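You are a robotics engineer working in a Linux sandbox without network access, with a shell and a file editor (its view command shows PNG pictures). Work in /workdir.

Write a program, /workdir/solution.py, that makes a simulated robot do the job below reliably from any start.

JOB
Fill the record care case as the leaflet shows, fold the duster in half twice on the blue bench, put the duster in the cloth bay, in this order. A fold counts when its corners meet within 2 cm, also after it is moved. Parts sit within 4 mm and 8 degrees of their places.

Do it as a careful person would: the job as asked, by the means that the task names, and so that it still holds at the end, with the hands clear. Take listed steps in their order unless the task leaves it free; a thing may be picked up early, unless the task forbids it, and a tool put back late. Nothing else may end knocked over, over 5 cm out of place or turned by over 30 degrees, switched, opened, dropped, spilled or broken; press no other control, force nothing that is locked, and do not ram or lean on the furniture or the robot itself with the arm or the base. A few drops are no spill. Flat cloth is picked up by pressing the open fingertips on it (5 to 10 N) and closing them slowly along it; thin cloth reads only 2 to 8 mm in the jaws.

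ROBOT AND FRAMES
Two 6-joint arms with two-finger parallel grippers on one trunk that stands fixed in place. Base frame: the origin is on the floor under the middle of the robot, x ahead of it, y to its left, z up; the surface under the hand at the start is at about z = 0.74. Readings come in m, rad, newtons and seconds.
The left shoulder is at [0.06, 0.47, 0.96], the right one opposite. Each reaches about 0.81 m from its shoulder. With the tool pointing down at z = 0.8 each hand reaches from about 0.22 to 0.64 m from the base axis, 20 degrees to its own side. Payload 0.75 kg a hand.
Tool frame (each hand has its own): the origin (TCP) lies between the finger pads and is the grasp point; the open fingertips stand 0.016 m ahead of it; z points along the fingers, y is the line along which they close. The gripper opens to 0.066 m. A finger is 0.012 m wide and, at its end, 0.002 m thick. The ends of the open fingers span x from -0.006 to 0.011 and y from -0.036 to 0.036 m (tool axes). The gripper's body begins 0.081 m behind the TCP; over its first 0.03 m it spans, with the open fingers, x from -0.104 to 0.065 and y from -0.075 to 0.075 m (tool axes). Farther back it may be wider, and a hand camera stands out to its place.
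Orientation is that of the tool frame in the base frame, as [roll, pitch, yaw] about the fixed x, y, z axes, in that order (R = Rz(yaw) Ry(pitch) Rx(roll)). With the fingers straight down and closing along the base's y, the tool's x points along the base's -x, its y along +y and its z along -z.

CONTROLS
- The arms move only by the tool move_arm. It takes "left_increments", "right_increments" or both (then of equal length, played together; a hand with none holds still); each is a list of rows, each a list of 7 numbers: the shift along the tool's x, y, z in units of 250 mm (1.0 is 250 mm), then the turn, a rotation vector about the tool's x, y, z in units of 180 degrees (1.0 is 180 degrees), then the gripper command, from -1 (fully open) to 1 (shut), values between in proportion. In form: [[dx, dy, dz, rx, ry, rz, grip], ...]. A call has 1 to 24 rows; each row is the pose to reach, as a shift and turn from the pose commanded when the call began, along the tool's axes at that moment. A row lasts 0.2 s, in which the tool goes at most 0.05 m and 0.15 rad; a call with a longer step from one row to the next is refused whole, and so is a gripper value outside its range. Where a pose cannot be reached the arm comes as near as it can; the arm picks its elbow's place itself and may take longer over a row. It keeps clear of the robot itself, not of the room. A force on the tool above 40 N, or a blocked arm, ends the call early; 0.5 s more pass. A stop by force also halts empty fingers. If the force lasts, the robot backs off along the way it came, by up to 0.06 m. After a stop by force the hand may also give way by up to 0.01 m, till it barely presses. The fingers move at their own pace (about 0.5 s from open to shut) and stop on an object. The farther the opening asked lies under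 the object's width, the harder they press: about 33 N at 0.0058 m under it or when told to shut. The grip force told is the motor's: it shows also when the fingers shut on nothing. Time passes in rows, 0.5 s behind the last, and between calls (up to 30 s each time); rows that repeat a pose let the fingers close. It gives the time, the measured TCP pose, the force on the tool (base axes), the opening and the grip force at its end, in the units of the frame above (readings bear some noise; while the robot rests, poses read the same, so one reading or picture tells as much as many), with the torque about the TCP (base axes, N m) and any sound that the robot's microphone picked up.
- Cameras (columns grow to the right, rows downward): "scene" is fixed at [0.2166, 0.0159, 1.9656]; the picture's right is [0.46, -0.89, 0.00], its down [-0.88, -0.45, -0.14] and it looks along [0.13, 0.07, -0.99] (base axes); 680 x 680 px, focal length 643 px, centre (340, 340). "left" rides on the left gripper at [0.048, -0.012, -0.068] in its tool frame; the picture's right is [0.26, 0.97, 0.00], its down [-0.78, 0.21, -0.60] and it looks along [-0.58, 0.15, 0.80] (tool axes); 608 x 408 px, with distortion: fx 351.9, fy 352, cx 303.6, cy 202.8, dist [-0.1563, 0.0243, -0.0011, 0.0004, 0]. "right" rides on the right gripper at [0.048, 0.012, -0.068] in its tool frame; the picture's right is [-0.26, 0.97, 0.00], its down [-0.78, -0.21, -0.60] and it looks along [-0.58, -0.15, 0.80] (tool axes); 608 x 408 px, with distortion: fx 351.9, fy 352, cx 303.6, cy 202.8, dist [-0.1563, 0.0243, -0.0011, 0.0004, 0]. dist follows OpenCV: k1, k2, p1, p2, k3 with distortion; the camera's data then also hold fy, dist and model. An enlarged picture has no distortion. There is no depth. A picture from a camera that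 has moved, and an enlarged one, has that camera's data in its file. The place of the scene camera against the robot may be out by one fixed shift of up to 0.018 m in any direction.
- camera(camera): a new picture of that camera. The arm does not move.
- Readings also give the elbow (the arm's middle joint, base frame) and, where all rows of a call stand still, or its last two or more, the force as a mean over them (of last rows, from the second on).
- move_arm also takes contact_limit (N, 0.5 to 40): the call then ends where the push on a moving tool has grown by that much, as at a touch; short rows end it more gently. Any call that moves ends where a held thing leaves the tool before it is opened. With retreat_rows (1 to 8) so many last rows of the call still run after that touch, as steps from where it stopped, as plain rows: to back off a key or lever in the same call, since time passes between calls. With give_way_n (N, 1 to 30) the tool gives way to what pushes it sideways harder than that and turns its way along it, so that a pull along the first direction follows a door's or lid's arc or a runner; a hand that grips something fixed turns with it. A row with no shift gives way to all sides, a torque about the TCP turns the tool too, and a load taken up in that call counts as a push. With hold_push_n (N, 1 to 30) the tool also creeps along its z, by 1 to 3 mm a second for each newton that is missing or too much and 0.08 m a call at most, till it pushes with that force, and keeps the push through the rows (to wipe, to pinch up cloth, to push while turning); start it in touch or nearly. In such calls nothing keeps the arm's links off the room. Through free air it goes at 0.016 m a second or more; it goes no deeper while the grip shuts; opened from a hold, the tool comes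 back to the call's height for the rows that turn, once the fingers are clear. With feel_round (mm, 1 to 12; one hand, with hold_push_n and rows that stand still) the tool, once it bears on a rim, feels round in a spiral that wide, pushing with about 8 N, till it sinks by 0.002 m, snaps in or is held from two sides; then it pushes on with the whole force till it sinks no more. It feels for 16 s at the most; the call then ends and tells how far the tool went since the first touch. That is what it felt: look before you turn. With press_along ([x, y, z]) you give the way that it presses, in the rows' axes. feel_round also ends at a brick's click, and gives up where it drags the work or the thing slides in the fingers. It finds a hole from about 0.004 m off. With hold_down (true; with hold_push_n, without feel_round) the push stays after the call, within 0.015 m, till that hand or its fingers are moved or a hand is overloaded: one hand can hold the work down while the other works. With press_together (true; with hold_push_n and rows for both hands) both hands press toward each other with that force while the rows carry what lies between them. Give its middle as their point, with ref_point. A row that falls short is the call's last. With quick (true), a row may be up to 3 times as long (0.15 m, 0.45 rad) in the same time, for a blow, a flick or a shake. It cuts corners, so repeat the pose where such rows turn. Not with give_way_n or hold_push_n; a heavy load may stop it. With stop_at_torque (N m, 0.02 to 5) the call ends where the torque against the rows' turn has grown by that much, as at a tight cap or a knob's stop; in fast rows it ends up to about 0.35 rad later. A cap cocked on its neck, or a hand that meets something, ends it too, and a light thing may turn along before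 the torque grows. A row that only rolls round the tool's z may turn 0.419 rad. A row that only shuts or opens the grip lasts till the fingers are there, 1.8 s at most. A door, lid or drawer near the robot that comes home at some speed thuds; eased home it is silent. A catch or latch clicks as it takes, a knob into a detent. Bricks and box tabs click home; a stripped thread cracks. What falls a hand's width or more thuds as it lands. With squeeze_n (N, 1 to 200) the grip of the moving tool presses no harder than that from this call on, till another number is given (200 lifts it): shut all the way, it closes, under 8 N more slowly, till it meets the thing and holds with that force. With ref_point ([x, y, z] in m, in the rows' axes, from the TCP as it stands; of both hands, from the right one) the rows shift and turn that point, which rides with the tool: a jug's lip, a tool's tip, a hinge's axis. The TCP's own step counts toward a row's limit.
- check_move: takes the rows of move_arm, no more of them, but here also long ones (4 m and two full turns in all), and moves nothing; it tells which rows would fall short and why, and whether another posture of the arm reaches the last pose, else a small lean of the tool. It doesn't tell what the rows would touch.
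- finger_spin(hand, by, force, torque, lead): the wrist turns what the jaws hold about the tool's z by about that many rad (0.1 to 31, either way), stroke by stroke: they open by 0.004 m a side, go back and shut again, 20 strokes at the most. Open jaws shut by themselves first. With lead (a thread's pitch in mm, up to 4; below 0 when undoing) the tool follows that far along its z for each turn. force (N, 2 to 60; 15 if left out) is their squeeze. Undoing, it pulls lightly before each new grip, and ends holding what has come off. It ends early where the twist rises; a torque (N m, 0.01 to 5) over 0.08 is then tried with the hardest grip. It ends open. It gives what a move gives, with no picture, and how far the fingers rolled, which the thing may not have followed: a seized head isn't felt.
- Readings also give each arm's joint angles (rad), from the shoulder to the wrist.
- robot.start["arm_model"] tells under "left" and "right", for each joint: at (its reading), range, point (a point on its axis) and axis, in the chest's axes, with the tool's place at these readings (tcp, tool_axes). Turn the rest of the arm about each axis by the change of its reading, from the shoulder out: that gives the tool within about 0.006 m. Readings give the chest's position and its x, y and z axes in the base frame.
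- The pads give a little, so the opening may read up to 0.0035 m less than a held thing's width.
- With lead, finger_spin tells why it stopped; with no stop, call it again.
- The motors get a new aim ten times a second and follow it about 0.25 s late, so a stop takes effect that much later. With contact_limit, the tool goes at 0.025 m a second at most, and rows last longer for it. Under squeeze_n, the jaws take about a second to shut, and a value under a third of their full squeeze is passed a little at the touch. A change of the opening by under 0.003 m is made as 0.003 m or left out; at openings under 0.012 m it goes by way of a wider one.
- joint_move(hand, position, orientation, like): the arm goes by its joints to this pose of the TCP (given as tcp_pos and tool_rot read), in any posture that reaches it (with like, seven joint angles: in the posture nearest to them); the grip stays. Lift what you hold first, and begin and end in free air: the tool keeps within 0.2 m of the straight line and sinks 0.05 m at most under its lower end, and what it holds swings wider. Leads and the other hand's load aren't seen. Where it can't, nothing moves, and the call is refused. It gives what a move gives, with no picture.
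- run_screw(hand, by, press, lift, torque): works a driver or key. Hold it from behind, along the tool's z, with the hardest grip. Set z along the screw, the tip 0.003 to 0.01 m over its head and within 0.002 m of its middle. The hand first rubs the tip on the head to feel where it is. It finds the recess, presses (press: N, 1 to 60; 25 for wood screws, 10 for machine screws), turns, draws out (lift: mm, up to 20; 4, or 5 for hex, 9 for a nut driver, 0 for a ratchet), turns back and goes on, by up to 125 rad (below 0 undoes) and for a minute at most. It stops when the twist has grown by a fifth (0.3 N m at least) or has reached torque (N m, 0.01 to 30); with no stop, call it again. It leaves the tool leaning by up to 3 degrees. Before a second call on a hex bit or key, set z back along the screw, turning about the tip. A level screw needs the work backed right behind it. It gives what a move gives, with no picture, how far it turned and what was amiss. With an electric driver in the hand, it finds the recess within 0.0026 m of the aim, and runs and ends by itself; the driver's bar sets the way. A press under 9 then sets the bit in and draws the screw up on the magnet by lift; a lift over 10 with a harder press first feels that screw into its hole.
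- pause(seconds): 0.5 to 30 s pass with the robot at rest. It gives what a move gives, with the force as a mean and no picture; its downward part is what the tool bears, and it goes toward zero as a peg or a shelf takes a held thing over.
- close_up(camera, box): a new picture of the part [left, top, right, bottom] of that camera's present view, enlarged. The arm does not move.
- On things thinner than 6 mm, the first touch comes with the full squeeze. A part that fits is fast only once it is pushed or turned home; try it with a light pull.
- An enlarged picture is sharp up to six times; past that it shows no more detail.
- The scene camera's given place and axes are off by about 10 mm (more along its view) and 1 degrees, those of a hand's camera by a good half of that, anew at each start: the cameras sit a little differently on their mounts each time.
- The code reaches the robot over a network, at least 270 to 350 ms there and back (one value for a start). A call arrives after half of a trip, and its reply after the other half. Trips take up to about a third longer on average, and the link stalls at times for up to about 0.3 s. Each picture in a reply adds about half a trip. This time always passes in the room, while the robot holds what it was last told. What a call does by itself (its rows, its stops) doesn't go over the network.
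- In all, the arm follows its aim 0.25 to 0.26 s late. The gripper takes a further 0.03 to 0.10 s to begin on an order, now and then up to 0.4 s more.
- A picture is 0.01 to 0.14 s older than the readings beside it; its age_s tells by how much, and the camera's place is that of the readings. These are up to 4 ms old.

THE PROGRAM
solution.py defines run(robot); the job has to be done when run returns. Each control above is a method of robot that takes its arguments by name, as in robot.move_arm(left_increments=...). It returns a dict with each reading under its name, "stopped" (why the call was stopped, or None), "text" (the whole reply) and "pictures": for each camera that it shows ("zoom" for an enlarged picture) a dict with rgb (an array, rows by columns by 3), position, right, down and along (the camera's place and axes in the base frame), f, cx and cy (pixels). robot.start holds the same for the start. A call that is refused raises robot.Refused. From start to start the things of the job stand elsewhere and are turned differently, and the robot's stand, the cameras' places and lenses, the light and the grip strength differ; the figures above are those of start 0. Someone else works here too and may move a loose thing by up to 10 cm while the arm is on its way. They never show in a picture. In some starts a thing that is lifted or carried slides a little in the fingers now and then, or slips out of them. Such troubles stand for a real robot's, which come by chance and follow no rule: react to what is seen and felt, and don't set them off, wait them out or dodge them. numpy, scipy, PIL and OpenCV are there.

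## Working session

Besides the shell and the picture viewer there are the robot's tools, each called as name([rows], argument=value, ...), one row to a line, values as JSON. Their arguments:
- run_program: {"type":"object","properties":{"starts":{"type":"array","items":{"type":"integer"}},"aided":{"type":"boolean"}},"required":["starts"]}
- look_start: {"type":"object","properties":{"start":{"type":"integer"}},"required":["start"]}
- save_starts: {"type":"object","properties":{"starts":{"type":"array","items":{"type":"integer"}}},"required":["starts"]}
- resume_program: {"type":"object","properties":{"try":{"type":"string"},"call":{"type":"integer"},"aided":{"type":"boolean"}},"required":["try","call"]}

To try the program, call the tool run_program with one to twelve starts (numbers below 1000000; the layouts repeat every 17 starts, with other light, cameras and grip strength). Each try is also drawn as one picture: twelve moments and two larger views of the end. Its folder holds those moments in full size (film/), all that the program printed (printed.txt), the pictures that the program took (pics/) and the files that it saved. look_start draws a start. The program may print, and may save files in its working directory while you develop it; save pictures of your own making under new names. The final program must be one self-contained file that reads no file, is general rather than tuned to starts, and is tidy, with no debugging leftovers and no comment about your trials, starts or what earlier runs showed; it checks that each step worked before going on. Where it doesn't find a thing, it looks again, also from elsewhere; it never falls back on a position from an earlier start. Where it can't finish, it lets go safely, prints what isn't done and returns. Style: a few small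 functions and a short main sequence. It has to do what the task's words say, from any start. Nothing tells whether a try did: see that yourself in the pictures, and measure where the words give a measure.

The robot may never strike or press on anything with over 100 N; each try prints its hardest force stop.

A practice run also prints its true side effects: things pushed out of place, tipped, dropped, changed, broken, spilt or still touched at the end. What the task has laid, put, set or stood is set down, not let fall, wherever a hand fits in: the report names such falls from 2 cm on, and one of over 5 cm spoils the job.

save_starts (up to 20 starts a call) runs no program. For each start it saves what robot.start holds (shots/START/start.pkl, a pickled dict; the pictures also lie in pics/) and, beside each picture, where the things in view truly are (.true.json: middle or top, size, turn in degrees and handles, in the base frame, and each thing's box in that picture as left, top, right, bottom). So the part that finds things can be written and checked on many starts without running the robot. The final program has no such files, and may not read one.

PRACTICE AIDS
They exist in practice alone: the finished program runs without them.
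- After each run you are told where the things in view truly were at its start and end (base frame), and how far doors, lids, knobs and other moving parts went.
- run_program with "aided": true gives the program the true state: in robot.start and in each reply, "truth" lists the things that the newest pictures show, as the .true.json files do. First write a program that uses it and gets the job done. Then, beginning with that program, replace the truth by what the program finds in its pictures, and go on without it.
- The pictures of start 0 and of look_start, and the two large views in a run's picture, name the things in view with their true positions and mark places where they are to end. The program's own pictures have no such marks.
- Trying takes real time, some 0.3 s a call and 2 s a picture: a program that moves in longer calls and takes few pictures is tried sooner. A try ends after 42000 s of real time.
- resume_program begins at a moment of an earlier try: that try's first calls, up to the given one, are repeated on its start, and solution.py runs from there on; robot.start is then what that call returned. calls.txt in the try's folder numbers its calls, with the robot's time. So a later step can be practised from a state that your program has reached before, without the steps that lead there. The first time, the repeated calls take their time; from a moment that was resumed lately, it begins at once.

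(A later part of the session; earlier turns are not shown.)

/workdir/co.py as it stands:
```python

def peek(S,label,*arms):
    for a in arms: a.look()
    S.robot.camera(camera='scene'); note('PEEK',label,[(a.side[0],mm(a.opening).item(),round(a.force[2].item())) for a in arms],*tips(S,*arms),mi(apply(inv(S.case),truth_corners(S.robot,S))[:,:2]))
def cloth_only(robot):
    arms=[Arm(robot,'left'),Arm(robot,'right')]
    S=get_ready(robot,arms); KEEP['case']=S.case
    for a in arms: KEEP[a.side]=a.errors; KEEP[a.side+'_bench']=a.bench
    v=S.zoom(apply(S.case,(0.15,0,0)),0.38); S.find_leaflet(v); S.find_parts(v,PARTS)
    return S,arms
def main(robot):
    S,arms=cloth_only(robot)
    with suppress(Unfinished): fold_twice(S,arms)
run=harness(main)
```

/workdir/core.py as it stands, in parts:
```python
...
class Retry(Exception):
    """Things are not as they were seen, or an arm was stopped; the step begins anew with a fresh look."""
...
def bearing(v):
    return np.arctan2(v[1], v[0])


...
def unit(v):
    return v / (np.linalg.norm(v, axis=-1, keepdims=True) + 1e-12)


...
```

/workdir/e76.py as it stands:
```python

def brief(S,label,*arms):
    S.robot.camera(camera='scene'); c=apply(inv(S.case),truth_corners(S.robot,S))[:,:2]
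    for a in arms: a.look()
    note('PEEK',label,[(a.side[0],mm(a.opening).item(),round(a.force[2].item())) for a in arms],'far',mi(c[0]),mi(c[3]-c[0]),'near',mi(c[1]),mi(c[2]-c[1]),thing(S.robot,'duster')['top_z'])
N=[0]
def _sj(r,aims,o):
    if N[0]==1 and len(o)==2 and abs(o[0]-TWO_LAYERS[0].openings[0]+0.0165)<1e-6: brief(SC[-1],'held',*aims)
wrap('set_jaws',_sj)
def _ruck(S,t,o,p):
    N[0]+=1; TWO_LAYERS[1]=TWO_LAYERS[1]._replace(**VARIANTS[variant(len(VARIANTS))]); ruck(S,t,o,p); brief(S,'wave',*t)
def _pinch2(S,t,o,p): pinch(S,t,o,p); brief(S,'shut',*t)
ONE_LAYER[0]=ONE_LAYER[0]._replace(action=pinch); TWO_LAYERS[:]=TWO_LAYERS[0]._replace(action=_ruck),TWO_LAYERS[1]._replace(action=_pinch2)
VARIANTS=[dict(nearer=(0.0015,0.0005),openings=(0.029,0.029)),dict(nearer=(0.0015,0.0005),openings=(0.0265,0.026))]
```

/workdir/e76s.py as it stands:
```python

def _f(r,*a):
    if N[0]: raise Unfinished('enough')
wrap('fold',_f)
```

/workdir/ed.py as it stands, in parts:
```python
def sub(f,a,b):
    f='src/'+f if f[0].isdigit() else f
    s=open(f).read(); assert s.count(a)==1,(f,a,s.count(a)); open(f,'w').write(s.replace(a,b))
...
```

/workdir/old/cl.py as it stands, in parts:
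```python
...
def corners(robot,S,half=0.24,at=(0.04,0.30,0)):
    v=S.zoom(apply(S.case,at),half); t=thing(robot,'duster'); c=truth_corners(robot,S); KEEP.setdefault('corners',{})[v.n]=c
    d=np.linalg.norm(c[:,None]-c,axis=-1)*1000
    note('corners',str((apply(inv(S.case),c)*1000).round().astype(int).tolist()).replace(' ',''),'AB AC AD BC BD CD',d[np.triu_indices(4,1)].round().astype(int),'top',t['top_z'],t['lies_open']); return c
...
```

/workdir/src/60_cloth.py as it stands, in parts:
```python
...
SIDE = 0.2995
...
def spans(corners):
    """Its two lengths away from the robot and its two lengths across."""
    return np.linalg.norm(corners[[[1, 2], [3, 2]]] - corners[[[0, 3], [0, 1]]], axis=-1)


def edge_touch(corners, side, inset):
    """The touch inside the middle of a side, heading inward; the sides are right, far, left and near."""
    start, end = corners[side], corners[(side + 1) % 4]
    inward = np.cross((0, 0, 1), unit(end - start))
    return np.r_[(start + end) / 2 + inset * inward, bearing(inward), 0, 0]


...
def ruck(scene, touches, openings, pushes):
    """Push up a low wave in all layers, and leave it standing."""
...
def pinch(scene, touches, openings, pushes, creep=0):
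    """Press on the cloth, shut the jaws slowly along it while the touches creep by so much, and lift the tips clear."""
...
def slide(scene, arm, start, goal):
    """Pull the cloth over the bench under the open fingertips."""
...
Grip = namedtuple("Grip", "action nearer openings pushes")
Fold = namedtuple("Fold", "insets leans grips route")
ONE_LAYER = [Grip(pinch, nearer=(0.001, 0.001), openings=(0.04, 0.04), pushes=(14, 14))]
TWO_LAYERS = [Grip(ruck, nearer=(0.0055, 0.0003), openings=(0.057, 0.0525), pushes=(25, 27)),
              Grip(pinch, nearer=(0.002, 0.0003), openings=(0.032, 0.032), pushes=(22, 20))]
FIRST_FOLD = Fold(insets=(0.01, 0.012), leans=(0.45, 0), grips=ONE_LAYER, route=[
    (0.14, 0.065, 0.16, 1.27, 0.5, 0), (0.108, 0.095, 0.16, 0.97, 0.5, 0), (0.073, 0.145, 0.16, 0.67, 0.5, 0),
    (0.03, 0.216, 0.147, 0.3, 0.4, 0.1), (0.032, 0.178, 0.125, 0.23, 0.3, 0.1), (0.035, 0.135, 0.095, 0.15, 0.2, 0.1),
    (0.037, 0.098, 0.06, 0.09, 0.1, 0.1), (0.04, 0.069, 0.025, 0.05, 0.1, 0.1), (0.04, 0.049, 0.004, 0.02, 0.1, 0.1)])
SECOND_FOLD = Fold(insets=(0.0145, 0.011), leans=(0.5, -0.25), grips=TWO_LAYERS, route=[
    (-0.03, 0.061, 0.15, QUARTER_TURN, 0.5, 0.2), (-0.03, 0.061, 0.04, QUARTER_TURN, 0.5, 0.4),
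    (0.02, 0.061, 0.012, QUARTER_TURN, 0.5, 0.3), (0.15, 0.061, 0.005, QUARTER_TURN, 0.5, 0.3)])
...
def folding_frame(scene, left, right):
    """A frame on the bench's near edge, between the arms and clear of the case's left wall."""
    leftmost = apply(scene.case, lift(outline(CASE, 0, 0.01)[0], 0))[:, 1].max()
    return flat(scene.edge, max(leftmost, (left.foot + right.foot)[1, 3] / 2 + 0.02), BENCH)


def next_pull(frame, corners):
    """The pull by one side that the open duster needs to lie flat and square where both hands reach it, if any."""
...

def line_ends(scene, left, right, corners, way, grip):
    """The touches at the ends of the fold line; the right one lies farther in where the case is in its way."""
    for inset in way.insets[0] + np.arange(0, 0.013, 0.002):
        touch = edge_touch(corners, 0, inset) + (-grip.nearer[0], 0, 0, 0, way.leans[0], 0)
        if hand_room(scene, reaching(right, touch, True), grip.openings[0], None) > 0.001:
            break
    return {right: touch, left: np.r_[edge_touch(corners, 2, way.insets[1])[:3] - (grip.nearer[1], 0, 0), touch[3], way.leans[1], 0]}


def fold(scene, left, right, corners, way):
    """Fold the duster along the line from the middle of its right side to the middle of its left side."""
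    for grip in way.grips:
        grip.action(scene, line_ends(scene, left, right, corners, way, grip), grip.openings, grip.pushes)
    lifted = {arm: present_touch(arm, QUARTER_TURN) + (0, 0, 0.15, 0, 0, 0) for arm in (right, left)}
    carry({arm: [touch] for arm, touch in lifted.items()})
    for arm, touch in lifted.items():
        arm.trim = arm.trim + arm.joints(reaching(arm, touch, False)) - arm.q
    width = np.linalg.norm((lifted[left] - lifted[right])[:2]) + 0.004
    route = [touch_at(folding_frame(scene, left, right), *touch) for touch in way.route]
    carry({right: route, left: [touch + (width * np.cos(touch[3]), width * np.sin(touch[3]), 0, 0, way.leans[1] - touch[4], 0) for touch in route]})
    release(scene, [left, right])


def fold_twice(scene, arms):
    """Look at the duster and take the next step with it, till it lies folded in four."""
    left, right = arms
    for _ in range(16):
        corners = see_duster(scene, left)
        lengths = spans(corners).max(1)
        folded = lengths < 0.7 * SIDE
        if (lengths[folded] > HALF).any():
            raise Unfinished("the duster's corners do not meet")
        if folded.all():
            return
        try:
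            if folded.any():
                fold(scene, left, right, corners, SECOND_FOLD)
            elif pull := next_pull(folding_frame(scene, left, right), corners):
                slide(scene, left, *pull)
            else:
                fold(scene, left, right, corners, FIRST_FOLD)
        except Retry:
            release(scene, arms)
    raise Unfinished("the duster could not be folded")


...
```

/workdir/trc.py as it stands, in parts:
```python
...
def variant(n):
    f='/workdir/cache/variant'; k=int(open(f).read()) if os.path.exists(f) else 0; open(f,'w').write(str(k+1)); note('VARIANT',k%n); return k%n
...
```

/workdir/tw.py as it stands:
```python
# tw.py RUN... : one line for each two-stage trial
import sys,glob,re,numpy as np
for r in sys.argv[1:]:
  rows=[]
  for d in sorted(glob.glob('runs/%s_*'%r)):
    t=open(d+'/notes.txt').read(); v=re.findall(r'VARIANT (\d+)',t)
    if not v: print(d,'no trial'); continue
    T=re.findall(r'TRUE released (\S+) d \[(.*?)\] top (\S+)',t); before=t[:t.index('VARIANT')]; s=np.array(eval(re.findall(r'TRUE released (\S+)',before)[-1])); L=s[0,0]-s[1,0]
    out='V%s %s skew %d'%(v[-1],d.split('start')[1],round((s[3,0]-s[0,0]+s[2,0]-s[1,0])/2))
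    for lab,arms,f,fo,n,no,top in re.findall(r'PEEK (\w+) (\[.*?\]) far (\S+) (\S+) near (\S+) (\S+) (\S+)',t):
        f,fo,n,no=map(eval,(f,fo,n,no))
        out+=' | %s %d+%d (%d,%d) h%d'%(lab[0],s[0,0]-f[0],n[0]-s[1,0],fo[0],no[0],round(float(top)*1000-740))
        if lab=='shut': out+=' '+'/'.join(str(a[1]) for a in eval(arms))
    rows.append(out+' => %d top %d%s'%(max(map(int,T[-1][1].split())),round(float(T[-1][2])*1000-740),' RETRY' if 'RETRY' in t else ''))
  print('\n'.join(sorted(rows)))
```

```bash
cd /workdir && python3 - <<'E'
from ed import *
f='src/60_cloth.py'
sub(f,'''nearer=(0.002, 0.0003), openings=(0.032, 0.032)''','''nearer=(0.0015, 0.0003), openings=(0.028, 0.0285)''')
sub(f,'''Fold = namedtuple("Fold", "insets leans grips route")''','''Fold = namedtuple("Fold", "insets leans grips thickness route")''')
sub(f,'''grips=ONE_LAYER, route''','''grips=ONE_LAYER, thickness=0.0008, route''')
sub(f,'''grips=TWO_LAYERS, route''','''grips=TWO_LAYERS, thickness=0.0024, route''')
sub(f,'''grip.openings, grip.pushes)
''','''grip.openings, grip.pushes)
    if not way.thickness < left.opening < 0.006:
        raise Retry("the left jaws have missed a layer, or hold a lump")
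''')
sub(f,'''def line_ends(''','''def smoothing_pull(corners):
    """The pull by its far end that takes a wave out of the once folded duster, if it has one."""
    slack, away = SIDE - spans(corners)[0].min(), unit(corners[1] - corners[0])
    start = np.r_[edge_touch(corners, 1, 0.04)[:3], bearing(away), 0, 0]
    return (start, start + np.r_[(slack + 0.02) * away, 0, 0, 0]) if slack > 0.008 else None


def line_ends(''')
sub(f,'''            if folded.any():
                fold(scene, left, right, corners, SECOND_FOLD)
            elif pull := next_pull(folding_frame(scene, left, right), corners):
                slide(scene, left, *pull)
            else:
                fold(scene, left, right, corners, FIRST_FOLD)
''','''            if pull := smoothing_pull(corners) if folded.any() else next_pull(folding_frame(scene, left, right), corners):
                slide(scene, left, *pull)
            else:
                fold(scene, left, right, corners, SECOND_FOLD if folded.any() else FIRST_FOLD)
''')
E
cat > e77.py <<'E'

GOOD=TWO_LAYERS[1]
def _ruck(S,t,o,p):
    N[0]+=1; TWO_LAYERS[1]=GOOD._replace(action=_pinch2,**(VARIANTS[variant(len(VARIANTS))] if N[0]==1 else {})); ruck(S,t,o,p); brief(S,'wave',*t)
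def _pinch2(S,t,o,p):
    pinch(S,t,o,p); brief(S,'shut',*t)
    if N[0]==1: raise Retry('made up')
TWO_LAYERS[0]=TWO_LAYERS[0]._replace(action=_ruck)
VARIANTS=[dict(nearer=(0.0015,0.003),openings=(0.028,0.022),pushes=(22,12)),dict(nearer=(0.0005,-0.002),openings=(0.036,0.036),pushes=(22,8))]
E
echo 0 > cache/variant && ./build.sh tr.py trc.py e76.py e77.py e76s.py co.py
```

```text
(no output)
```

run_program(starts=[1912,1922,1923,1925,1927,1928,1929,1939,1905,1908], aided=true)

```text
start 1912: the program ran to its end; ended at 569 s after 252 calls; force stops 0; side effects: none; picture: runs/166_start1912/film.png
truly, at the start (base frame, m): wash bottle middle [0.616, -0.142, 0.788], turned -70.0 degrees; stylus fluid bottle middle [0.6, -0.244, 0.771], turned -57.0 degrees; stylus brush middle [0.507, -0.371, 0.761], turned -93.0 degrees; record weight middle [0.55, -0.088, 0.762], turned -85.0 degrees; single adapter middle [0.551, -0.167, 0.754], turned -82.0 degrees; bubble level middle [0.548, -0.248, 0.753], turned -85.0 degrees; record brush middle [0.567, 0.009, 0.755], turned -91.0 degrees; spare stylus pod middle [0.62, -0.322, 0.756], turned -108.0 degrees; duster middle [0.47, 0.271, 0.742], its own corners [[0.301, 0.39, 0.741], [0.341, 0.115, 0.741], [0.637, 0.146, 0.741], [0.594, 0.438, 0.741]], 98% lying open; blue bench top [0.625, 0.1, 0.74], turned -90.0 degrees; cloth bay top [0.4, -0.071, 0.746], turned -90.0 degrees; record care case middle [0.4, -0.155, 0.755], turned -90.0 degrees
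truly, at the end (base frame, m): wash bottle middle [0.616, -0.142, 0.788], turned -70.0 degrees; stylus fluid bottle middle [0.6, -0.244, 0.771], turned -57.0 degrees; stylus brush middle [0.507, -0.371, 0.761], turned -93.0 degrees; record weight middle [0.55, -0.088, 0.762], turned -85.0 degrees; single adapter middle [0.551, -0.167, 0.754], turned -82.0 degrees; bubble level middle [0.548, -0.248, 0.753], turned -85.0 degrees; record brush middle [0.567, 0.009, 0.755], turned -91.0 degrees; spare stylus pod middle [0.62, -0.322, 0.756], turned -108.0 degrees; duster middle [0.579, 0.141, 0.742], its own corners [[0.737, 0.144, 0.745], [0.471, 0.259, 0.741], [0.468, 0.259, 0.741], [0.734, 0.142, 0.741]], 48% lying open; blue bench top [0.625, 0.1, 0.74], turned -90.0 degrees; cloth bay top [0.4, -0.071, 0.746], turned -90.0 degrees

start 1922: the program ran to its end; ended at 581 s after 253 calls; force stops 0; side effects: rk cloth is still touched; picture: runs/166_start1922/film.png
truly, at the start (base frame, m): wash bottle middle [0.651, -0.145, 0.788], turned -109.0 degrees; stylus fluid bottle middle [0.596, -0.24, 0.771], turned -86.0 degrees; stylus brush middle [0.539, -0.373, 0.761], turned -102.0 degrees; record weight middle [0.619, -0.073, 0.762], turned -94.0 degrees; single adapter middle [0.542, -0.129, 0.754], turned -108.0 degrees; bubble level middle [0.643, -0.209, 0.753], turned -93.0 degrees; record brush middle [0.581, 0.018, 0.755], turned -45.0 degrees; spare stylus pod middle [0.547, -0.258, 0.756], turned -78.0 degrees; duster middle [0.47, 0.271, 0.742], its own corners [[0.301, 0.39, 0.741], [0.341, 0.115, 0.741], [0.637, 0.146, 0.741], [0.594, 0.438, 0.741]], 98% lying open; blue bench top [0.625, 0.1, 0.74], turned -90.0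 degrees; cloth bay top [0.4, -0.071, 0.746], turned -90.0 degrees; record care case middle [0.4, -0.155, 0.755], turned -90.0 degrees
truly, at the end (base frame, m): wash bottle middle [0.651, -0.145, 0.788], turned -109.0 degrees; stylus fluid bottle middle [0.596, -0.24, 0.771], turned -86.0 degrees; stylus brush middle [0.539, -0.373, 0.761], turned -102.0 degrees; record weight middle [0.619, -0.073, 0.762], turned -94.0 degrees; single adapter middle [0.542, -0.129, 0.754], turned -108.0 degrees; bubble level middle [0.643, -0.209, 0.753], turned -93.0 degrees; record brush middle [0.581, 0.018, 0.755], turned -45.0 degrees; spare stylus pod middle [0.547, -0.258, 0.756], turned -78.0 degrees; duster middle [0.57, 0.146, 0.742], its own corners [[0.725, 0.163, 0.752], [0.465, 0.259, 0.741], [0.448, 0.256, 0.741], [0.725, 0.163, 0.749]], 49% lying open; blue bench top [0.625, 0.1, 0.74], turned -90.0 degrees; cloth bay top [0.4, -0.071, 0.746], turned -90.0 degrees; leaflet middle [0.796, -0.077, 0.873], turned -91.0 degrees; record care case middle [0.4, -0.155, 0.755], turned -90.0 degrees

start 1923: the program ran to its end; ended at 624 s after 267 calls; force stops 0; side effects: rk cloth is still touched; picture: runs/166_start1923/film.png
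truly, at the start (base frame, m): wash bottle middle [0.595, -0.103, 0.788], turned -98.0 degrees; stylus fluid bottle middle [0.651, -0.128, 0.771], turned -69.0 degrees; stylus brush middle [0.581, -0.349, 0.761], turned -61.0 degrees; record weight middle [0.64, -0.028, 0.762], turned -97.0 degrees; single adapter middle [0.561, -0.18, 0.754], turned -74.0 degrees; bubble level middle [0.638, -0.187, 0.753], turned -108.0 degrees; record brush middle [0.568, 0.007, 0.755], turned -88.0 degrees; spare stylus pod middle [0.586, -0.261, 0.756], turned -70.0 degrees; duster middle [0.47, 0.271, 0.742], its own corners [[0.301, 0.39, 0.741], [0.341, 0.115, 0.741], [0.637, 0.146, 0.741], [0.594, 0.438, 0.741]], 98% lying open; blue bench top [0.625, 0.1, 0.74], turned -90.0 degrees; cloth bay top [0.4, -0.071, 0.746], turned -90.0 degrees; record care case middle [0.4, -0.155, 0.755], turned -90.0 degrees
truly, at the end (base frame, m): wash bottle middle [0.595, -0.103, 0.788], turned -98.0 degrees; stylus fluid bottle middle [0.651, -0.128, 0.771], turned -69.0 degrees; stylus brush middle [0.581, -0.349, 0.761], turned -61.0 degrees; record weight middle [0.64, -0.028, 0.762], turned -97.0 degrees; single adapter middle [0.561, -0.18, 0.754], turned -74.0 degrees; bubble level middle [0.638, -0.187, 0.753], turned -108.0 degrees; record brush middle [0.568, 0.007, 0.755], turned -88.0 degrees; spare stylus pod middle [0.586, -0.261, 0.756], turned -70.0 degrees; duster middle [0.585, 0.145, 0.742], its own corners [[0.734, 0.163, 0.751], [0.47, 0.255, 0.742], [0.467, 0.257, 0.741], [0.733, 0.16, 0.745]], 49% lying open; blue bench top [0.625, 0.1, 0.74], turned -90.0 degrees; cloth bay top [0.4, -0.071, 0.746], turned -90.0 degrees; leaflet middle [0.845, -0.042, 0.873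], turned -79.0 degrees; record care case middle [0.4, -0.155, 0.755], turned -90.0 degrees

start 1925: the program ran to its end; ended at 570 s after 244 calls; force stops 0; side effects: rk cloth is still touched; picture: runs/166_start1925/film.png
truly, at the start (base frame, m): wash bottle middle [0.652, -0.155, 0.788], turned -71.0 degrees; stylus fluid bottle middle [0.706, -0.163, 0.771], turned -68.0 degrees; stylus brush middle [0.587, -0.321, 0.761], turned -76.0 degrees; record weight middle [0.635, -0.062, 0.762], turned -55.0 degrees; single adapter middle [0.554, -0.172, 0.754], turned -95.0 degrees; bubble level middle [0.549, -0.273, 0.753], turned -105.0 degrees; record brush middle [0.542, -0.004, 0.755], turned -98.0 degrees; spare stylus pod middle [0.63, -0.255, 0.756], turned -56.0 degrees; duster middle [0.47, 0.271, 0.742], its own corners [[0.301, 0.39, 0.741], [0.341, 0.115, 0.741], [0.637, 0.146, 0.741], [0.594, 0.438, 0.741]], 98% lying open; blue bench top [0.625, 0.1, 0.74], turned -90.0 degrees; cloth bay top [0.4, -0.071, 0.746], turned -90.0 degrees; record care case middle [0.4, -0.155, 0.755], turned -90.0 degrees
truly, at the end (base frame, m): wash bottle middle [0.652, -0.155, 0.788], turned -71.0 degrees; stylus fluid bottle middle [0.706, -0.163, 0.771], turned -68.0 degrees; stylus brush middle [0.587, -0.321, 0.761], turned -76.0 degrees; record weight middle [0.635, -0.062, 0.762], turned -55.0 degrees; single adapter middle [0.554, -0.172, 0.754], turned -95.0 degrees; bubble level middle [0.549, -0.273, 0.753], turned -105.0 degrees; record brush middle [0.542, -0.004, 0.755], turned -98.0 degrees; spare stylus pod middle [0.63, -0.255, 0.756], turned -56.0 degrees; duster middle [0.566, 0.147, 0.742], its own corners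 [[0.719, 0.177, 0.742], [0.452, 0.257, 0.742], [0.447, 0.258, 0.741], [0.73, 0.162, 0.741]], 51% lying open; blue bench top [0.625, 0.1, 0.74], turned -90.0 degrees; cloth bay top [0.4, -0.071, 0.746], turned -90.0 degrees; leaflet middle [0.862, -0.15, 0.873], turned -95.0 degrees; record care case middle [0.4, -0.155, 0.755], turned -90.0 degrees

start 1927: the program ran to its end; ended at 605 s after 270 calls; force stops 0; side effects: rk cloth is still touched; picture: runs/166_start1927/film.png
truly, at the start (base frame, m): wash bottle middle [0.654, -0.119, 0.788], turned -104.0 degrees; stylus fluid bottle middle [0.691, -0.204, 0.771], turned -108.0 degrees; stylus brush middle [0.551, -0.305, 0.761], turned -102.0 degrees; record weight middle [0.633, -0.049, 0.762], turned -87.0 degrees; single adapter middle [0.566, -0.147, 0.754], turned -69.0 degrees; bubble level middle [0.608, -0.239, 0.753], turned -111.0 degrees; record brush middle [0.545, -0.042, 0.755], turned -100.0 degrees; spare stylus pod middle [0.548, -0.225, 0.756], turned -54.0 degrees; duster middle [0.47, 0.271, 0.742], its own corners [[0.301, 0.39, 0.741], [0.341, 0.115, 0.741], [0.637, 0.146, 0.741], [0.594, 0.438, 0.741]], 98% lying open; blue bench top [0.625, 0.1, 0.74], turned -90.0 degrees; cloth bay top [0.4, -0.071, 0.746], turned -90.0 degrees; record care case middle [0.4, -0.155, 0.755], turned -90.0 degrees
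truly, at the end (base frame, m): wash bottle middle [0.654, -0.119, 0.788], turned -104.0 degrees; stylus fluid bottle middle [0.691, -0.204, 0.771], turned -108.0 degrees; stylus brush middle [0.551, -0.305, 0.761], turned -102.0 degrees; record weight middle [0.633, -0.049, 0.762], turned -87.0 degrees; single adapter middle [0.566, -0.147, 0.754], turned -69.0 degrees; bubble level middle [0.608, -0.239, 0.753], turned -111.0 degrees; record brush middle [0.545, -0.042, 0.755], turned -100.0 degrees; spare stylus pod middle [0.548, -0.225, 0.756], turned -54.0 degrees; duster middle [0.586, 0.145, 0.741], its own corners [[0.744, 0.169, 0.742], [0.471, 0.257, 0.742], [0.469, 0.258, 0.741], [0.751, 0.159, 0.741]], 51% lying open; blue bench top [0.625, 0.1, 0.74], turned -90.0 degrees; cloth bay top [0.4, -0.071, 0.746], turned -90.0 degrees; leaflet middle [0.847, -0.115, 0.873], turned -86.0 degrees; record care case middle [0.4, -0.155, 0.755], turned -90.0 degrees

start 1928: the program ran to its end; ended at 548 s after 254 calls; force stops 0; side effects: none; picture: runs/166_start1928/film.png
truly, at the start (base frame, m): wash bottle middle [0.683, -0.301, 0.788], turned -70.0 degrees; stylus fluid bottle middle [0.623, -0.301, 0.771], turned -59.0 degrees; stylus brush middle [0.65, -0.492, 0.761], turned -99.0 degrees; record weight middle [0.635, -0.212, 0.762], turned -78.0 degrees; single adapter middle [0.541, -0.311, 0.754], turned -95.0 degrees; bubble level middle [0.613, -0.451, 0.753], turned -89.0 degrees; record brush middle [0.543, -0.22, 0.755], turned -88.0 degrees; spare stylus pod middle [0.684, -0.413, 0.756], turned -61.0 degrees; duster middle [0.47, 0.071, 0.742], its own corners [[0.301, 0.19, 0.741], [0.341, -0.085, 0.741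], [0.637, -0.054, 0.741], [0.594, 0.238, 0.741]], 98% lying open; blue bench top [0.625, -0.1, 0.74], turned -90.0 degrees; cloth bay top [0.4, -0.271, 0.746], turned -90.0 degrees; record care case middle [0.4, -0.355, 0.755], turned -90.0 degrees
truly, at the end (base frame, m): wash bottle middle [0.683, -0.301, 0.788], turned -70.0 degrees; stylus fluid bottle middle [0.623, -0.301, 0.771], turned -59.0 degrees; stylus brush middle [0.65, -0.492, 0.761], turned -99.0 degrees; record weight middle [0.635, -0.212, 0.762], turned -78.0 degrees; single adapter middle [0.541, -0.311, 0.754], turned -95.0 degrees; bubble level middle [0.613, -0.451, 0.753], turned -89.0 degrees; record brush middle [0.543, -0.22, 0.755], turned -88.0 degrees; spare stylus pod middle [0.684, -0.413, 0.756], turned -61.0 degrees; duster middle [0.341, 0.145, 0.743], its own corners [[0.271, 0.21, 0.741], [0.268, 0.213, 0.743], [0.266, 0.214, 0.741], [0.267, 0.208, 0.741]], 26% lying open; blue bench top [0.625, -0.1, 0.74], turned -90.0 degrees; cloth bay top [0.4, -0.271, 0.746], turned -90.0 degrees; record care case middle [0.4, -0.355, 0.755], turned -90.0 degrees

start 1929: the program ran to its end; ended at 423 s after 187 calls; force stops 0; side effects: none; picture: runs/166_start1929/film.png
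truly, at the start (base frame, m): wash bottle middle [0.616, -0.142, 0.788], turned -70.0 degrees; stylus fluid bottle middle [0.6, -0.244, 0.771], turned -57.0 degrees; stylus brush middle [0.507, -0.371, 0.761], turned -93.0 degrees; record weight middle [0.55, -0.088, 0.762], turned -85.0 degrees; single adapter middle [0.551, -0.167, 0.754], turned -82.0 degrees; bubble level middle [0.548, -0.248, 0.753], turned -85.0 degrees; record brush middle [0.567, 0.009, 0.755], turned -91.0 degrees; spare stylus pod middle [0.62, -0.322, 0.756], turned -108.0 degrees; duster middle [0.47, 0.271, 0.742], its own corners [[0.301, 0.39, 0.741], [0.341, 0.115, 0.741], [0.637, 0.146, 0.741], [0.594, 0.438, 0.741]], 98% lying open; blue bench top [0.625, 0.1, 0.74], turned -90.0 degrees; cloth bay top [0.4, -0.071, 0.746], turned -90.0 degrees
truly, at the end (base frame, m): wash bottle middle [0.616, -0.142, 0.788], turned -70.0 degrees; stylus fluid bottle middle [0.6, -0.244, 0.771], turned -57.0 degrees; stylus brush middle [0.507, -0.371, 0.761], turned -93.0 degrees; record weight middle [0.615, -0.08, 0.762], turned -87.0 degrees; single adapter middle [0.551, -0.167, 0.754], turned -82.0 degrees; bubble level middle [0.548, -0.248, 0.753], turned -85.0 degrees; record brush middle [0.567, 0.009, 0.755], turned -91.0 degrees; spare stylus pod middle [0.62, -0.322, 0.756], turned -108.0 degrees; duster middle [0.428, 0.142, 0.742], its own corners [[0.561, 0.215, 0.742], [0.294, 0.209, 0.741], [0.292, 0.208, 0.741], [0.56, 0.215, 0.741]], 46% lying open; blue bench top [0.625, 0.1, 0.74], turned -90.0 degrees; cloth bay top [0.4, -0.071, 0.746], turned -90.0 degrees

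start 1939: the program ran to its end; ended at 578 s after 248 calls; force stops 0; side effects: rk cloth is still touched; picture: runs/166_start1939/film.png
truly, at the start (base frame, m): wash bottle middle [0.651, -0.145, 0.788], turned -109.0 degrees; stylus fluid bottle middle [0.596, -0.24, 0.771], turned -86.0 degrees; stylus brush middle [0.539, -0.373, 0.761], turned -102.0 degrees; record weight middle [0.619, -0.073, 0.762], turned -94.0 degrees; single adapter middle [0.542, -0.129, 0.754], turned -108.0 degrees; bubble level middle [0.643, -0.209, 0.753], turned -93.0 degrees; record brush middle [0.581, 0.018, 0.755], turned -45.0 degrees; spare stylus pod middle [0.547, -0.258, 0.756], turned -78.0 degrees; duster middle [0.47, 0.271, 0.742], its own corners [[0.301, 0.39, 0.741], [0.341, 0.115, 0.741], [0.637, 0.146, 0.741], [0.594, 0.438, 0.741]], 98% lying open; blue bench top [0.625, 0.1, 0.74], turned -90.0 degrees; cloth bay top [0.4, -0.071, 0.746], turned -90.0 degrees; record care case middle [0.4, -0.155, 0.755], turned -90.0 degrees
truly, at the end (base frame, m): wash bottle middle [0.651, -0.145, 0.788], turned -109.0 degrees; stylus fluid bottle middle [0.596, -0.24, 0.771], turned -86.0 degrees; stylus brush middle [0.539, -0.373, 0.761], turned -102.0 degrees; record weight middle [0.619, -0.073, 0.762], turned -94.0 degrees; single adapter middle [0.542, -0.129, 0.754], turned -108.0 degrees; bubble level middle [0.643, -0.209, 0.753], turned -93.0 degrees; record brush middle [0.581, 0.018, 0.755], turned -45.0 degrees; spare stylus pod middle [0.547, -0.258, 0.756], turned -78.0 degrees; duster middle [0.567, 0.15, 0.742], its own corners [[0.726, 0.168, 0.749], [0.449, 0.26, 0.742], [0.448, 0.261, 0.741], [0.726, 0.166, 0.744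]], 50% lying open; blue bench top [0.625, 0.1, 0.74], turned -90.0 degrees; cloth bay top [0.4, -0.071, 0.746], turned -90.0 degrees; leaflet middle [0.796, -0.077, 0.873], turned -91.0 degrees; record care case middle [0.4, -0.155, 0.755], turned -90.0 degrees

start 1905: the program ran to its end; ended at 531 s after 236 calls; force stops 0; side effects: rk cloth is still touched; picture: runs/166_start1905/film.png
truly, at the start (base frame, m): wash bottle middle [0.651, -0.145, 0.788], turned -109.0 degrees; stylus fluid bottle middle [0.596, -0.24, 0.771], turned -86.0 degrees; stylus brush middle [0.539, -0.373, 0.761], turned -102.0 degrees; record weight middle [0.619, -0.073, 0.762], turned -94.0 degrees; single adapter middle [0.542, -0.129, 0.754], turned -108.0 degrees; bubble level middle [0.643, -0.209, 0.753], turned -93.0 degrees; record brush middle [0.581, 0.018, 0.755], turned -45.0 degrees; spare stylus pod middle [0.547, -0.258, 0.756], turned -78.0 degrees; duster middle [0.47, 0.271, 0.742], its own corners [[0.301, 0.39, 0.741], [0.341, 0.115, 0.741], [0.637, 0.146, 0.741], [0.594, 0.438, 0.741]], 98% lying open; blue bench top [0.625, 0.1, 0.74], turned -90.0 degrees; cloth bay top [0.4, -0.071, 0.746], turned -90.0 degrees; record care case middle [0.4, -0.155, 0.755], turned -90.0 degrees
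truly, at the end (base frame, m): wash bottle middle [0.651, -0.145, 0.788], turned -109.0 degrees; stylus fluid bottle middle [0.596, -0.24, 0.771], turned -86.0 degrees; stylus brush middle [0.539, -0.373, 0.761], turned -102.0 degrees; record weight middle [0.619, -0.073, 0.762], turned -94.0 degrees; single adapter middle [0.542, -0.129, 0.754], turned -108.0 degrees; bubble level middle [0.643, -0.209, 0.753], turned -93.0 degrees; record brush middle [0.581, 0.018, 0.755], turned -45.0 degrees; spare stylus pod middle [0.547, -0.258, 0.756], turned -78.0 degrees; duster middle [0.551, 0.146, 0.741], its own corners [[0.713, 0.164, 0.742], [0.434, 0.257, 0.742], [0.433, 0.259, 0.741], [0.715, 0.163, 0.741]], 50% lying open; blue bench top [0.625, 0.1, 0.74], turned -90.0 degrees; cloth bay top [0.4, -0.071, 0.746], turned -90.0 degrees; leaflet middle [0.796, -0.077, 0.873], turned -91.0 degrees; record care case middle [0.4, -0.155, 0.755], turned -90.0 degrees

start 1908: the program ran to its end; ended at 602 s after 278 calls; force stops 0; side effects: none; picture: runs/166_start1908/film.png
truly, at the start (base frame, m): wash bottle middle [0.652, -0.155, 0.788], turned -71.0 degrees; stylus fluid bottle middle [0.707, -0.162, 0.771], turned -68.0 degrees; stylus brush middle [0.587, -0.321, 0.761], turned -76.0 degrees; record weight middle [0.635, -0.061, 0.762], turned -55.0 degrees; single adapter middle [0.554, -0.172, 0.754], turned -95.0 degrees; bubble level middle [0.549, -0.273, 0.753], turned -105.0 degrees; record brush middle [0.542, -0.004, 0.755], turned -98.0 degrees; spare stylus pod middle [0.631, -0.255, 0.756], turned -56.0 degrees; duster middle [0.47, 0.271, 0.742], its own corners [[0.301, 0.39, 0.741], [0.341, 0.115, 0.741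], [0.637, 0.146, 0.741], [0.594, 0.439, 0.741]], 98% lying open; blue bench top [0.625, 0.1, 0.74], turned -90.0 degrees; cloth bay top [0.4, -0.071, 0.746], turned -90.0 degrees; record care case middle [0.4, -0.155, 0.755], turned -90.0 degrees
truly, at the end (base frame, m): wash bottle middle [0.652, -0.155, 0.788], turned -71.0 degrees; stylus fluid bottle middle [0.707, -0.162, 0.771], turned -68.0 degrees; stylus brush middle [0.587, -0.321, 0.761], turned -76.0 degrees; record weight middle [0.635, -0.061, 0.762], turned -55.0 degrees; single adapter middle [0.554, -0.172, 0.754], turned -95.0 degrees; bubble level middle [0.549, -0.273, 0.753], turned -105.0 degrees; record brush middle [0.542, -0.004, 0.755], turned -98.0 degrees; spare stylus pod middle [0.631, -0.255, 0.756], turned -56.0 degrees; duster middle [0.517, 0.148, 0.742], its own corners [[0.667, 0.196, 0.742], [0.389, 0.243, 0.742], [0.386, 0.244, 0.741], [0.679, 0.183, 0.741]], 51% lying open; blue bench top [0.625, 0.1, 0.74], turned -90.0 degrees; cloth bay top [0.4, -0.071, 0.746], turned -90.0 degrees
```

```bash
cd /workdir && python3 tw.py 166; for d in runs/166_*; do echo $d; sed -n '/RETRY cloth/,$p' $d/notes.txt | grep -E "TRUE|see l|Error|Unfinished\(|RETRY" | cut -c1-130 | head -4; done
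```

```text
V0 1908 skew 2 | h 11+10 (3,1) h17 | w 9+9 (2,1) h20 | s 17+15 (14,-1) h23 4.1/1.6 | w -34+69 (12,-4) h22 | s -28+79 (13,-2) h23 4.1/10.3 => 299 top 18 RETRY
V0 1925 skew -1 | h 8+10 (0,-2) h16 | w 6+10 (-1,-2) h20 => 298 top 16 RETRY
V0 1927 skew 0 | h 9+10 (2,0) h15 | w 10+10 (2,0) h22 | s 14+20 (12,-3) h24 1.8/1.8 => 299 top 16 RETRY
V0 1928 skew -2 | h 8+12 (-2,-3) h16 | w 11+11 (-1,-3) h20 | s 19+15 (0,-2) h23 1.9/2.7 | w -20+41 (-1,-2) h20 | s -10+47 (0,-3) h24 1.5/2.9 => 6 top 21 RETRY
V0 1929 skew -2 | h 6+11 (-2,-2) h18 | w 8+11 (-1,-3) h20 | s 17+17 (-1,-3) h25 4.1/3.0 => 269 top 25 RETRY
V1 1905 skew 1 | h 9+11 (1,1) h18 | w 10+10 (1,1) h21 | s 15+25 (4,-2) h25 2.1/3.5 => 298 top 10 RETRY
V1 1912 skew -2 | h 7+11 (-1,-3) h19 | w 7+11 (-2,-3) h20 | s 15+24 (1,-3) h27 2.3/3.0 => 293 top 22 RETRY
V1 1922 skew 0 | h 6+16 (1,-4) h16 | w 7+15 (2,-3) h18 | s 13+43 (1,-17) h27 3.0/3.0 => 293 top 14 RETRY
V1 1923 skew 0 | h 8+10 (0,-2) h15 | w 8+9 (0,-2) h19 | s 14+24 (4,-3) h25 2.6/3.0 => 283 top 16 RETRY
V1 1939 skew 0 | h 8+10 (1,1) h17 | w 8+10 (1,0) h19 | s 15+23 (5,-1) h26 2.2/2.2 => 293 top 13 RETRY
runs/166_start1905
[162 342] RETRY cloth Retry('made up') [0.0035, 0.0021]
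[174 373] TRUE released [[171,352,2],[-92,374,2],[-94,375,1],[174,353,1]] d [264 266   3   2 267 269] top 0.766
[181 390] see l [[-101,226],[152,214],[174,357],[-93,375]] spans [[254,268],[150,145]] off [[-3,-5],[1,-1],[-1,0],[0,-4]]
[191 416] TRUE released [[243,342,2],[-46,398,2],[-48,399,1],[245,342,1]] d [294 297   2   2 296 298] top 0.751
runs/166_start1908
[164 351] RETRY cloth Retry('made up') [0.0016, 0.0041]
[176 381] TRUE released [[165,369,3],[-103,364,2],[-104,365,1],[179,357,1]] d [268 269  19   2 282 283] top 0.763
[183 398] see l [[-102,217],[167,219],[179,369],[-104,365]] spans [[268,283],[147,151]] off [[-14,0],[1,-1],[0,0],[0,-12]]
[193 423] TRUE released [[223,362,2],[-60,386,2],[-61,387,1],[236,349,1]] d [284 285  18   2 298 299] top 0.757
runs/166_start1912
[165 351] RETRY cloth Retry('made up') [0.003, 0.0023]
[177 383] TRUE released [[169,351,2],[-96,375,1],[-99,373,1],[170,351,1]] d [266 269   1   4 267 270] top 0.767
[184 400] see l [[-104,230],[148,215],[172,355],[-99,381]] spans [[252,272],[152,143]] off [[-3,-4],[3,-6],[0,-8],[-2,-4]]
[194 425] TRUE released [[241,337,2],[-49,395,1],[-52,394,1],[241,336,1]] d [296 298   1   3 296 299] top 0.764
runs/166_start1922
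[162 354] RETRY cloth Retry('made up') [0.003, 0.003]
[174 384] TRUE released [[173,360,2],[-76,386,1],[-92,379,1],[174,360,1]] d [250 266   1  17 251 267] top 0.767
[181 401] see l [[-98,236],[157,217],[176,360],[-91,386]] spans [[255,268],[150,145]] off [[-3,0],[15,0],[-1,-7],[-2,0]]
[191 426] TRUE released [[243,347,2],[-35,400,1],[-52,395,1],[243,348,1]] d [283 299   1  18 283 299] top 0.754
runs/166_start1923
[159 352] RETRY cloth Retry('made up') [0.003, 0.0026]
[171 381] TRUE released [[165,362,2],[-96,371,2],[-99,371,1],[168,361,1]] d [261 264   3   3 264 267] top 0.765
[178 399] see l [[-100,223],[157,217],[170,362],[-98,372]] spans [[257,268],[150,146]] off [[-5,0],[2,-1],[-1,-1],[-2,-1]]
[188 424] TRUE released [[230,354,2],[-62,385,2],[-64,386,1],[233,353,1]] d [294 296   3   2 297 299] top 0.751
runs/166_start1925
[153 341] RETRY cloth Retry('the duster is not in the jaws') [0.0, 0.0039]
[165 369] TRUE released [[164,367,2],[-107,361,2],[-111,360,1],[181,354,1]] d [271 275  21   4 288 292] top 0.761
[172 386] see l [[-101,217],[166,217],[183,368],[-111,366]] spans [[266,294],[149,151]] off [[-19,-1],[4,-5],[0,-6],[-2,-14]]
[182 412] TRUE released [[220,364,3],[-56,392,2],[-61,392,1],[235,350,1]] d [277 282  21   5 294 299] top 0.756
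runs/166_start1927
[162 336] RETRY cloth Retry('made up') [0.0018, 0.0018]
[174 365] TRUE released [[168,369,2],[-103,374,2],[-106,375,1],[180,360,1]] d [271 274  15   3 283 286] top 0.761
[181 382] see l [[-108,227],[166,219],[181,368],[-106,375]] spans [[274,287],[148,150]] off [[-13,1],[3,-1],[0,0],[-1,-8]]
[191 407] TRUE released [[216,365,3],[-67,386,2],[-69,386,1],[226,356,1]] d [284 286  14   2 295 297] top 0.756
runs/166_start1928
[162 350] RETRY cloth Retry('made up') [0.0027, 0.0019]
[174 380] TRUE released [[163,568,2],[-107,562,2],[-110,562,1],[162,568,1]] d [270 273   1   3 269 272] top 0.763
[181 397] see l [[-107,414],[168,419],[165,567],[-110,562]] spans [[276,274],[148,148]] off [[-2,1],[3,0],[0,0],[-3,1]]
[191 422] TRUE released [[208,566,2],[-89,566,2],[-91,567,1],[207,566,1]] d [297 299   1   2 296 298] top 0.749
runs/166_start1929
[165 361] RETRY cloth Retry('made up') [0.003, 0.0041]
[177 402] TRUE released [[161,370,2],[-106,364,1],[-108,363,1],[160,370,1]] d [267 269   1   2 266 268] top 0.765
runs/166_start1939
[157 345] RETRY cloth Retry('made up') [0.0022, 0.0022]
[169 379] TRUE released [[169,358,2],[-97,374,2],[-99,374,1],[170,358,1]] d [266 268   1   2 267 269] top 0.766
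[176 396] see l [[-101,226],[155,219],[172,361],[-98,378]] spans [[256,271],[152,143]] off [[-3,-3],[1,-4],[-1,-4],[-2,-3]]
[186 421] TRUE released [[237,350,2],[-54,395,2],[-56,396,1],[238,349,1]] d [294 297   2   2 296 298] top 0.752
```

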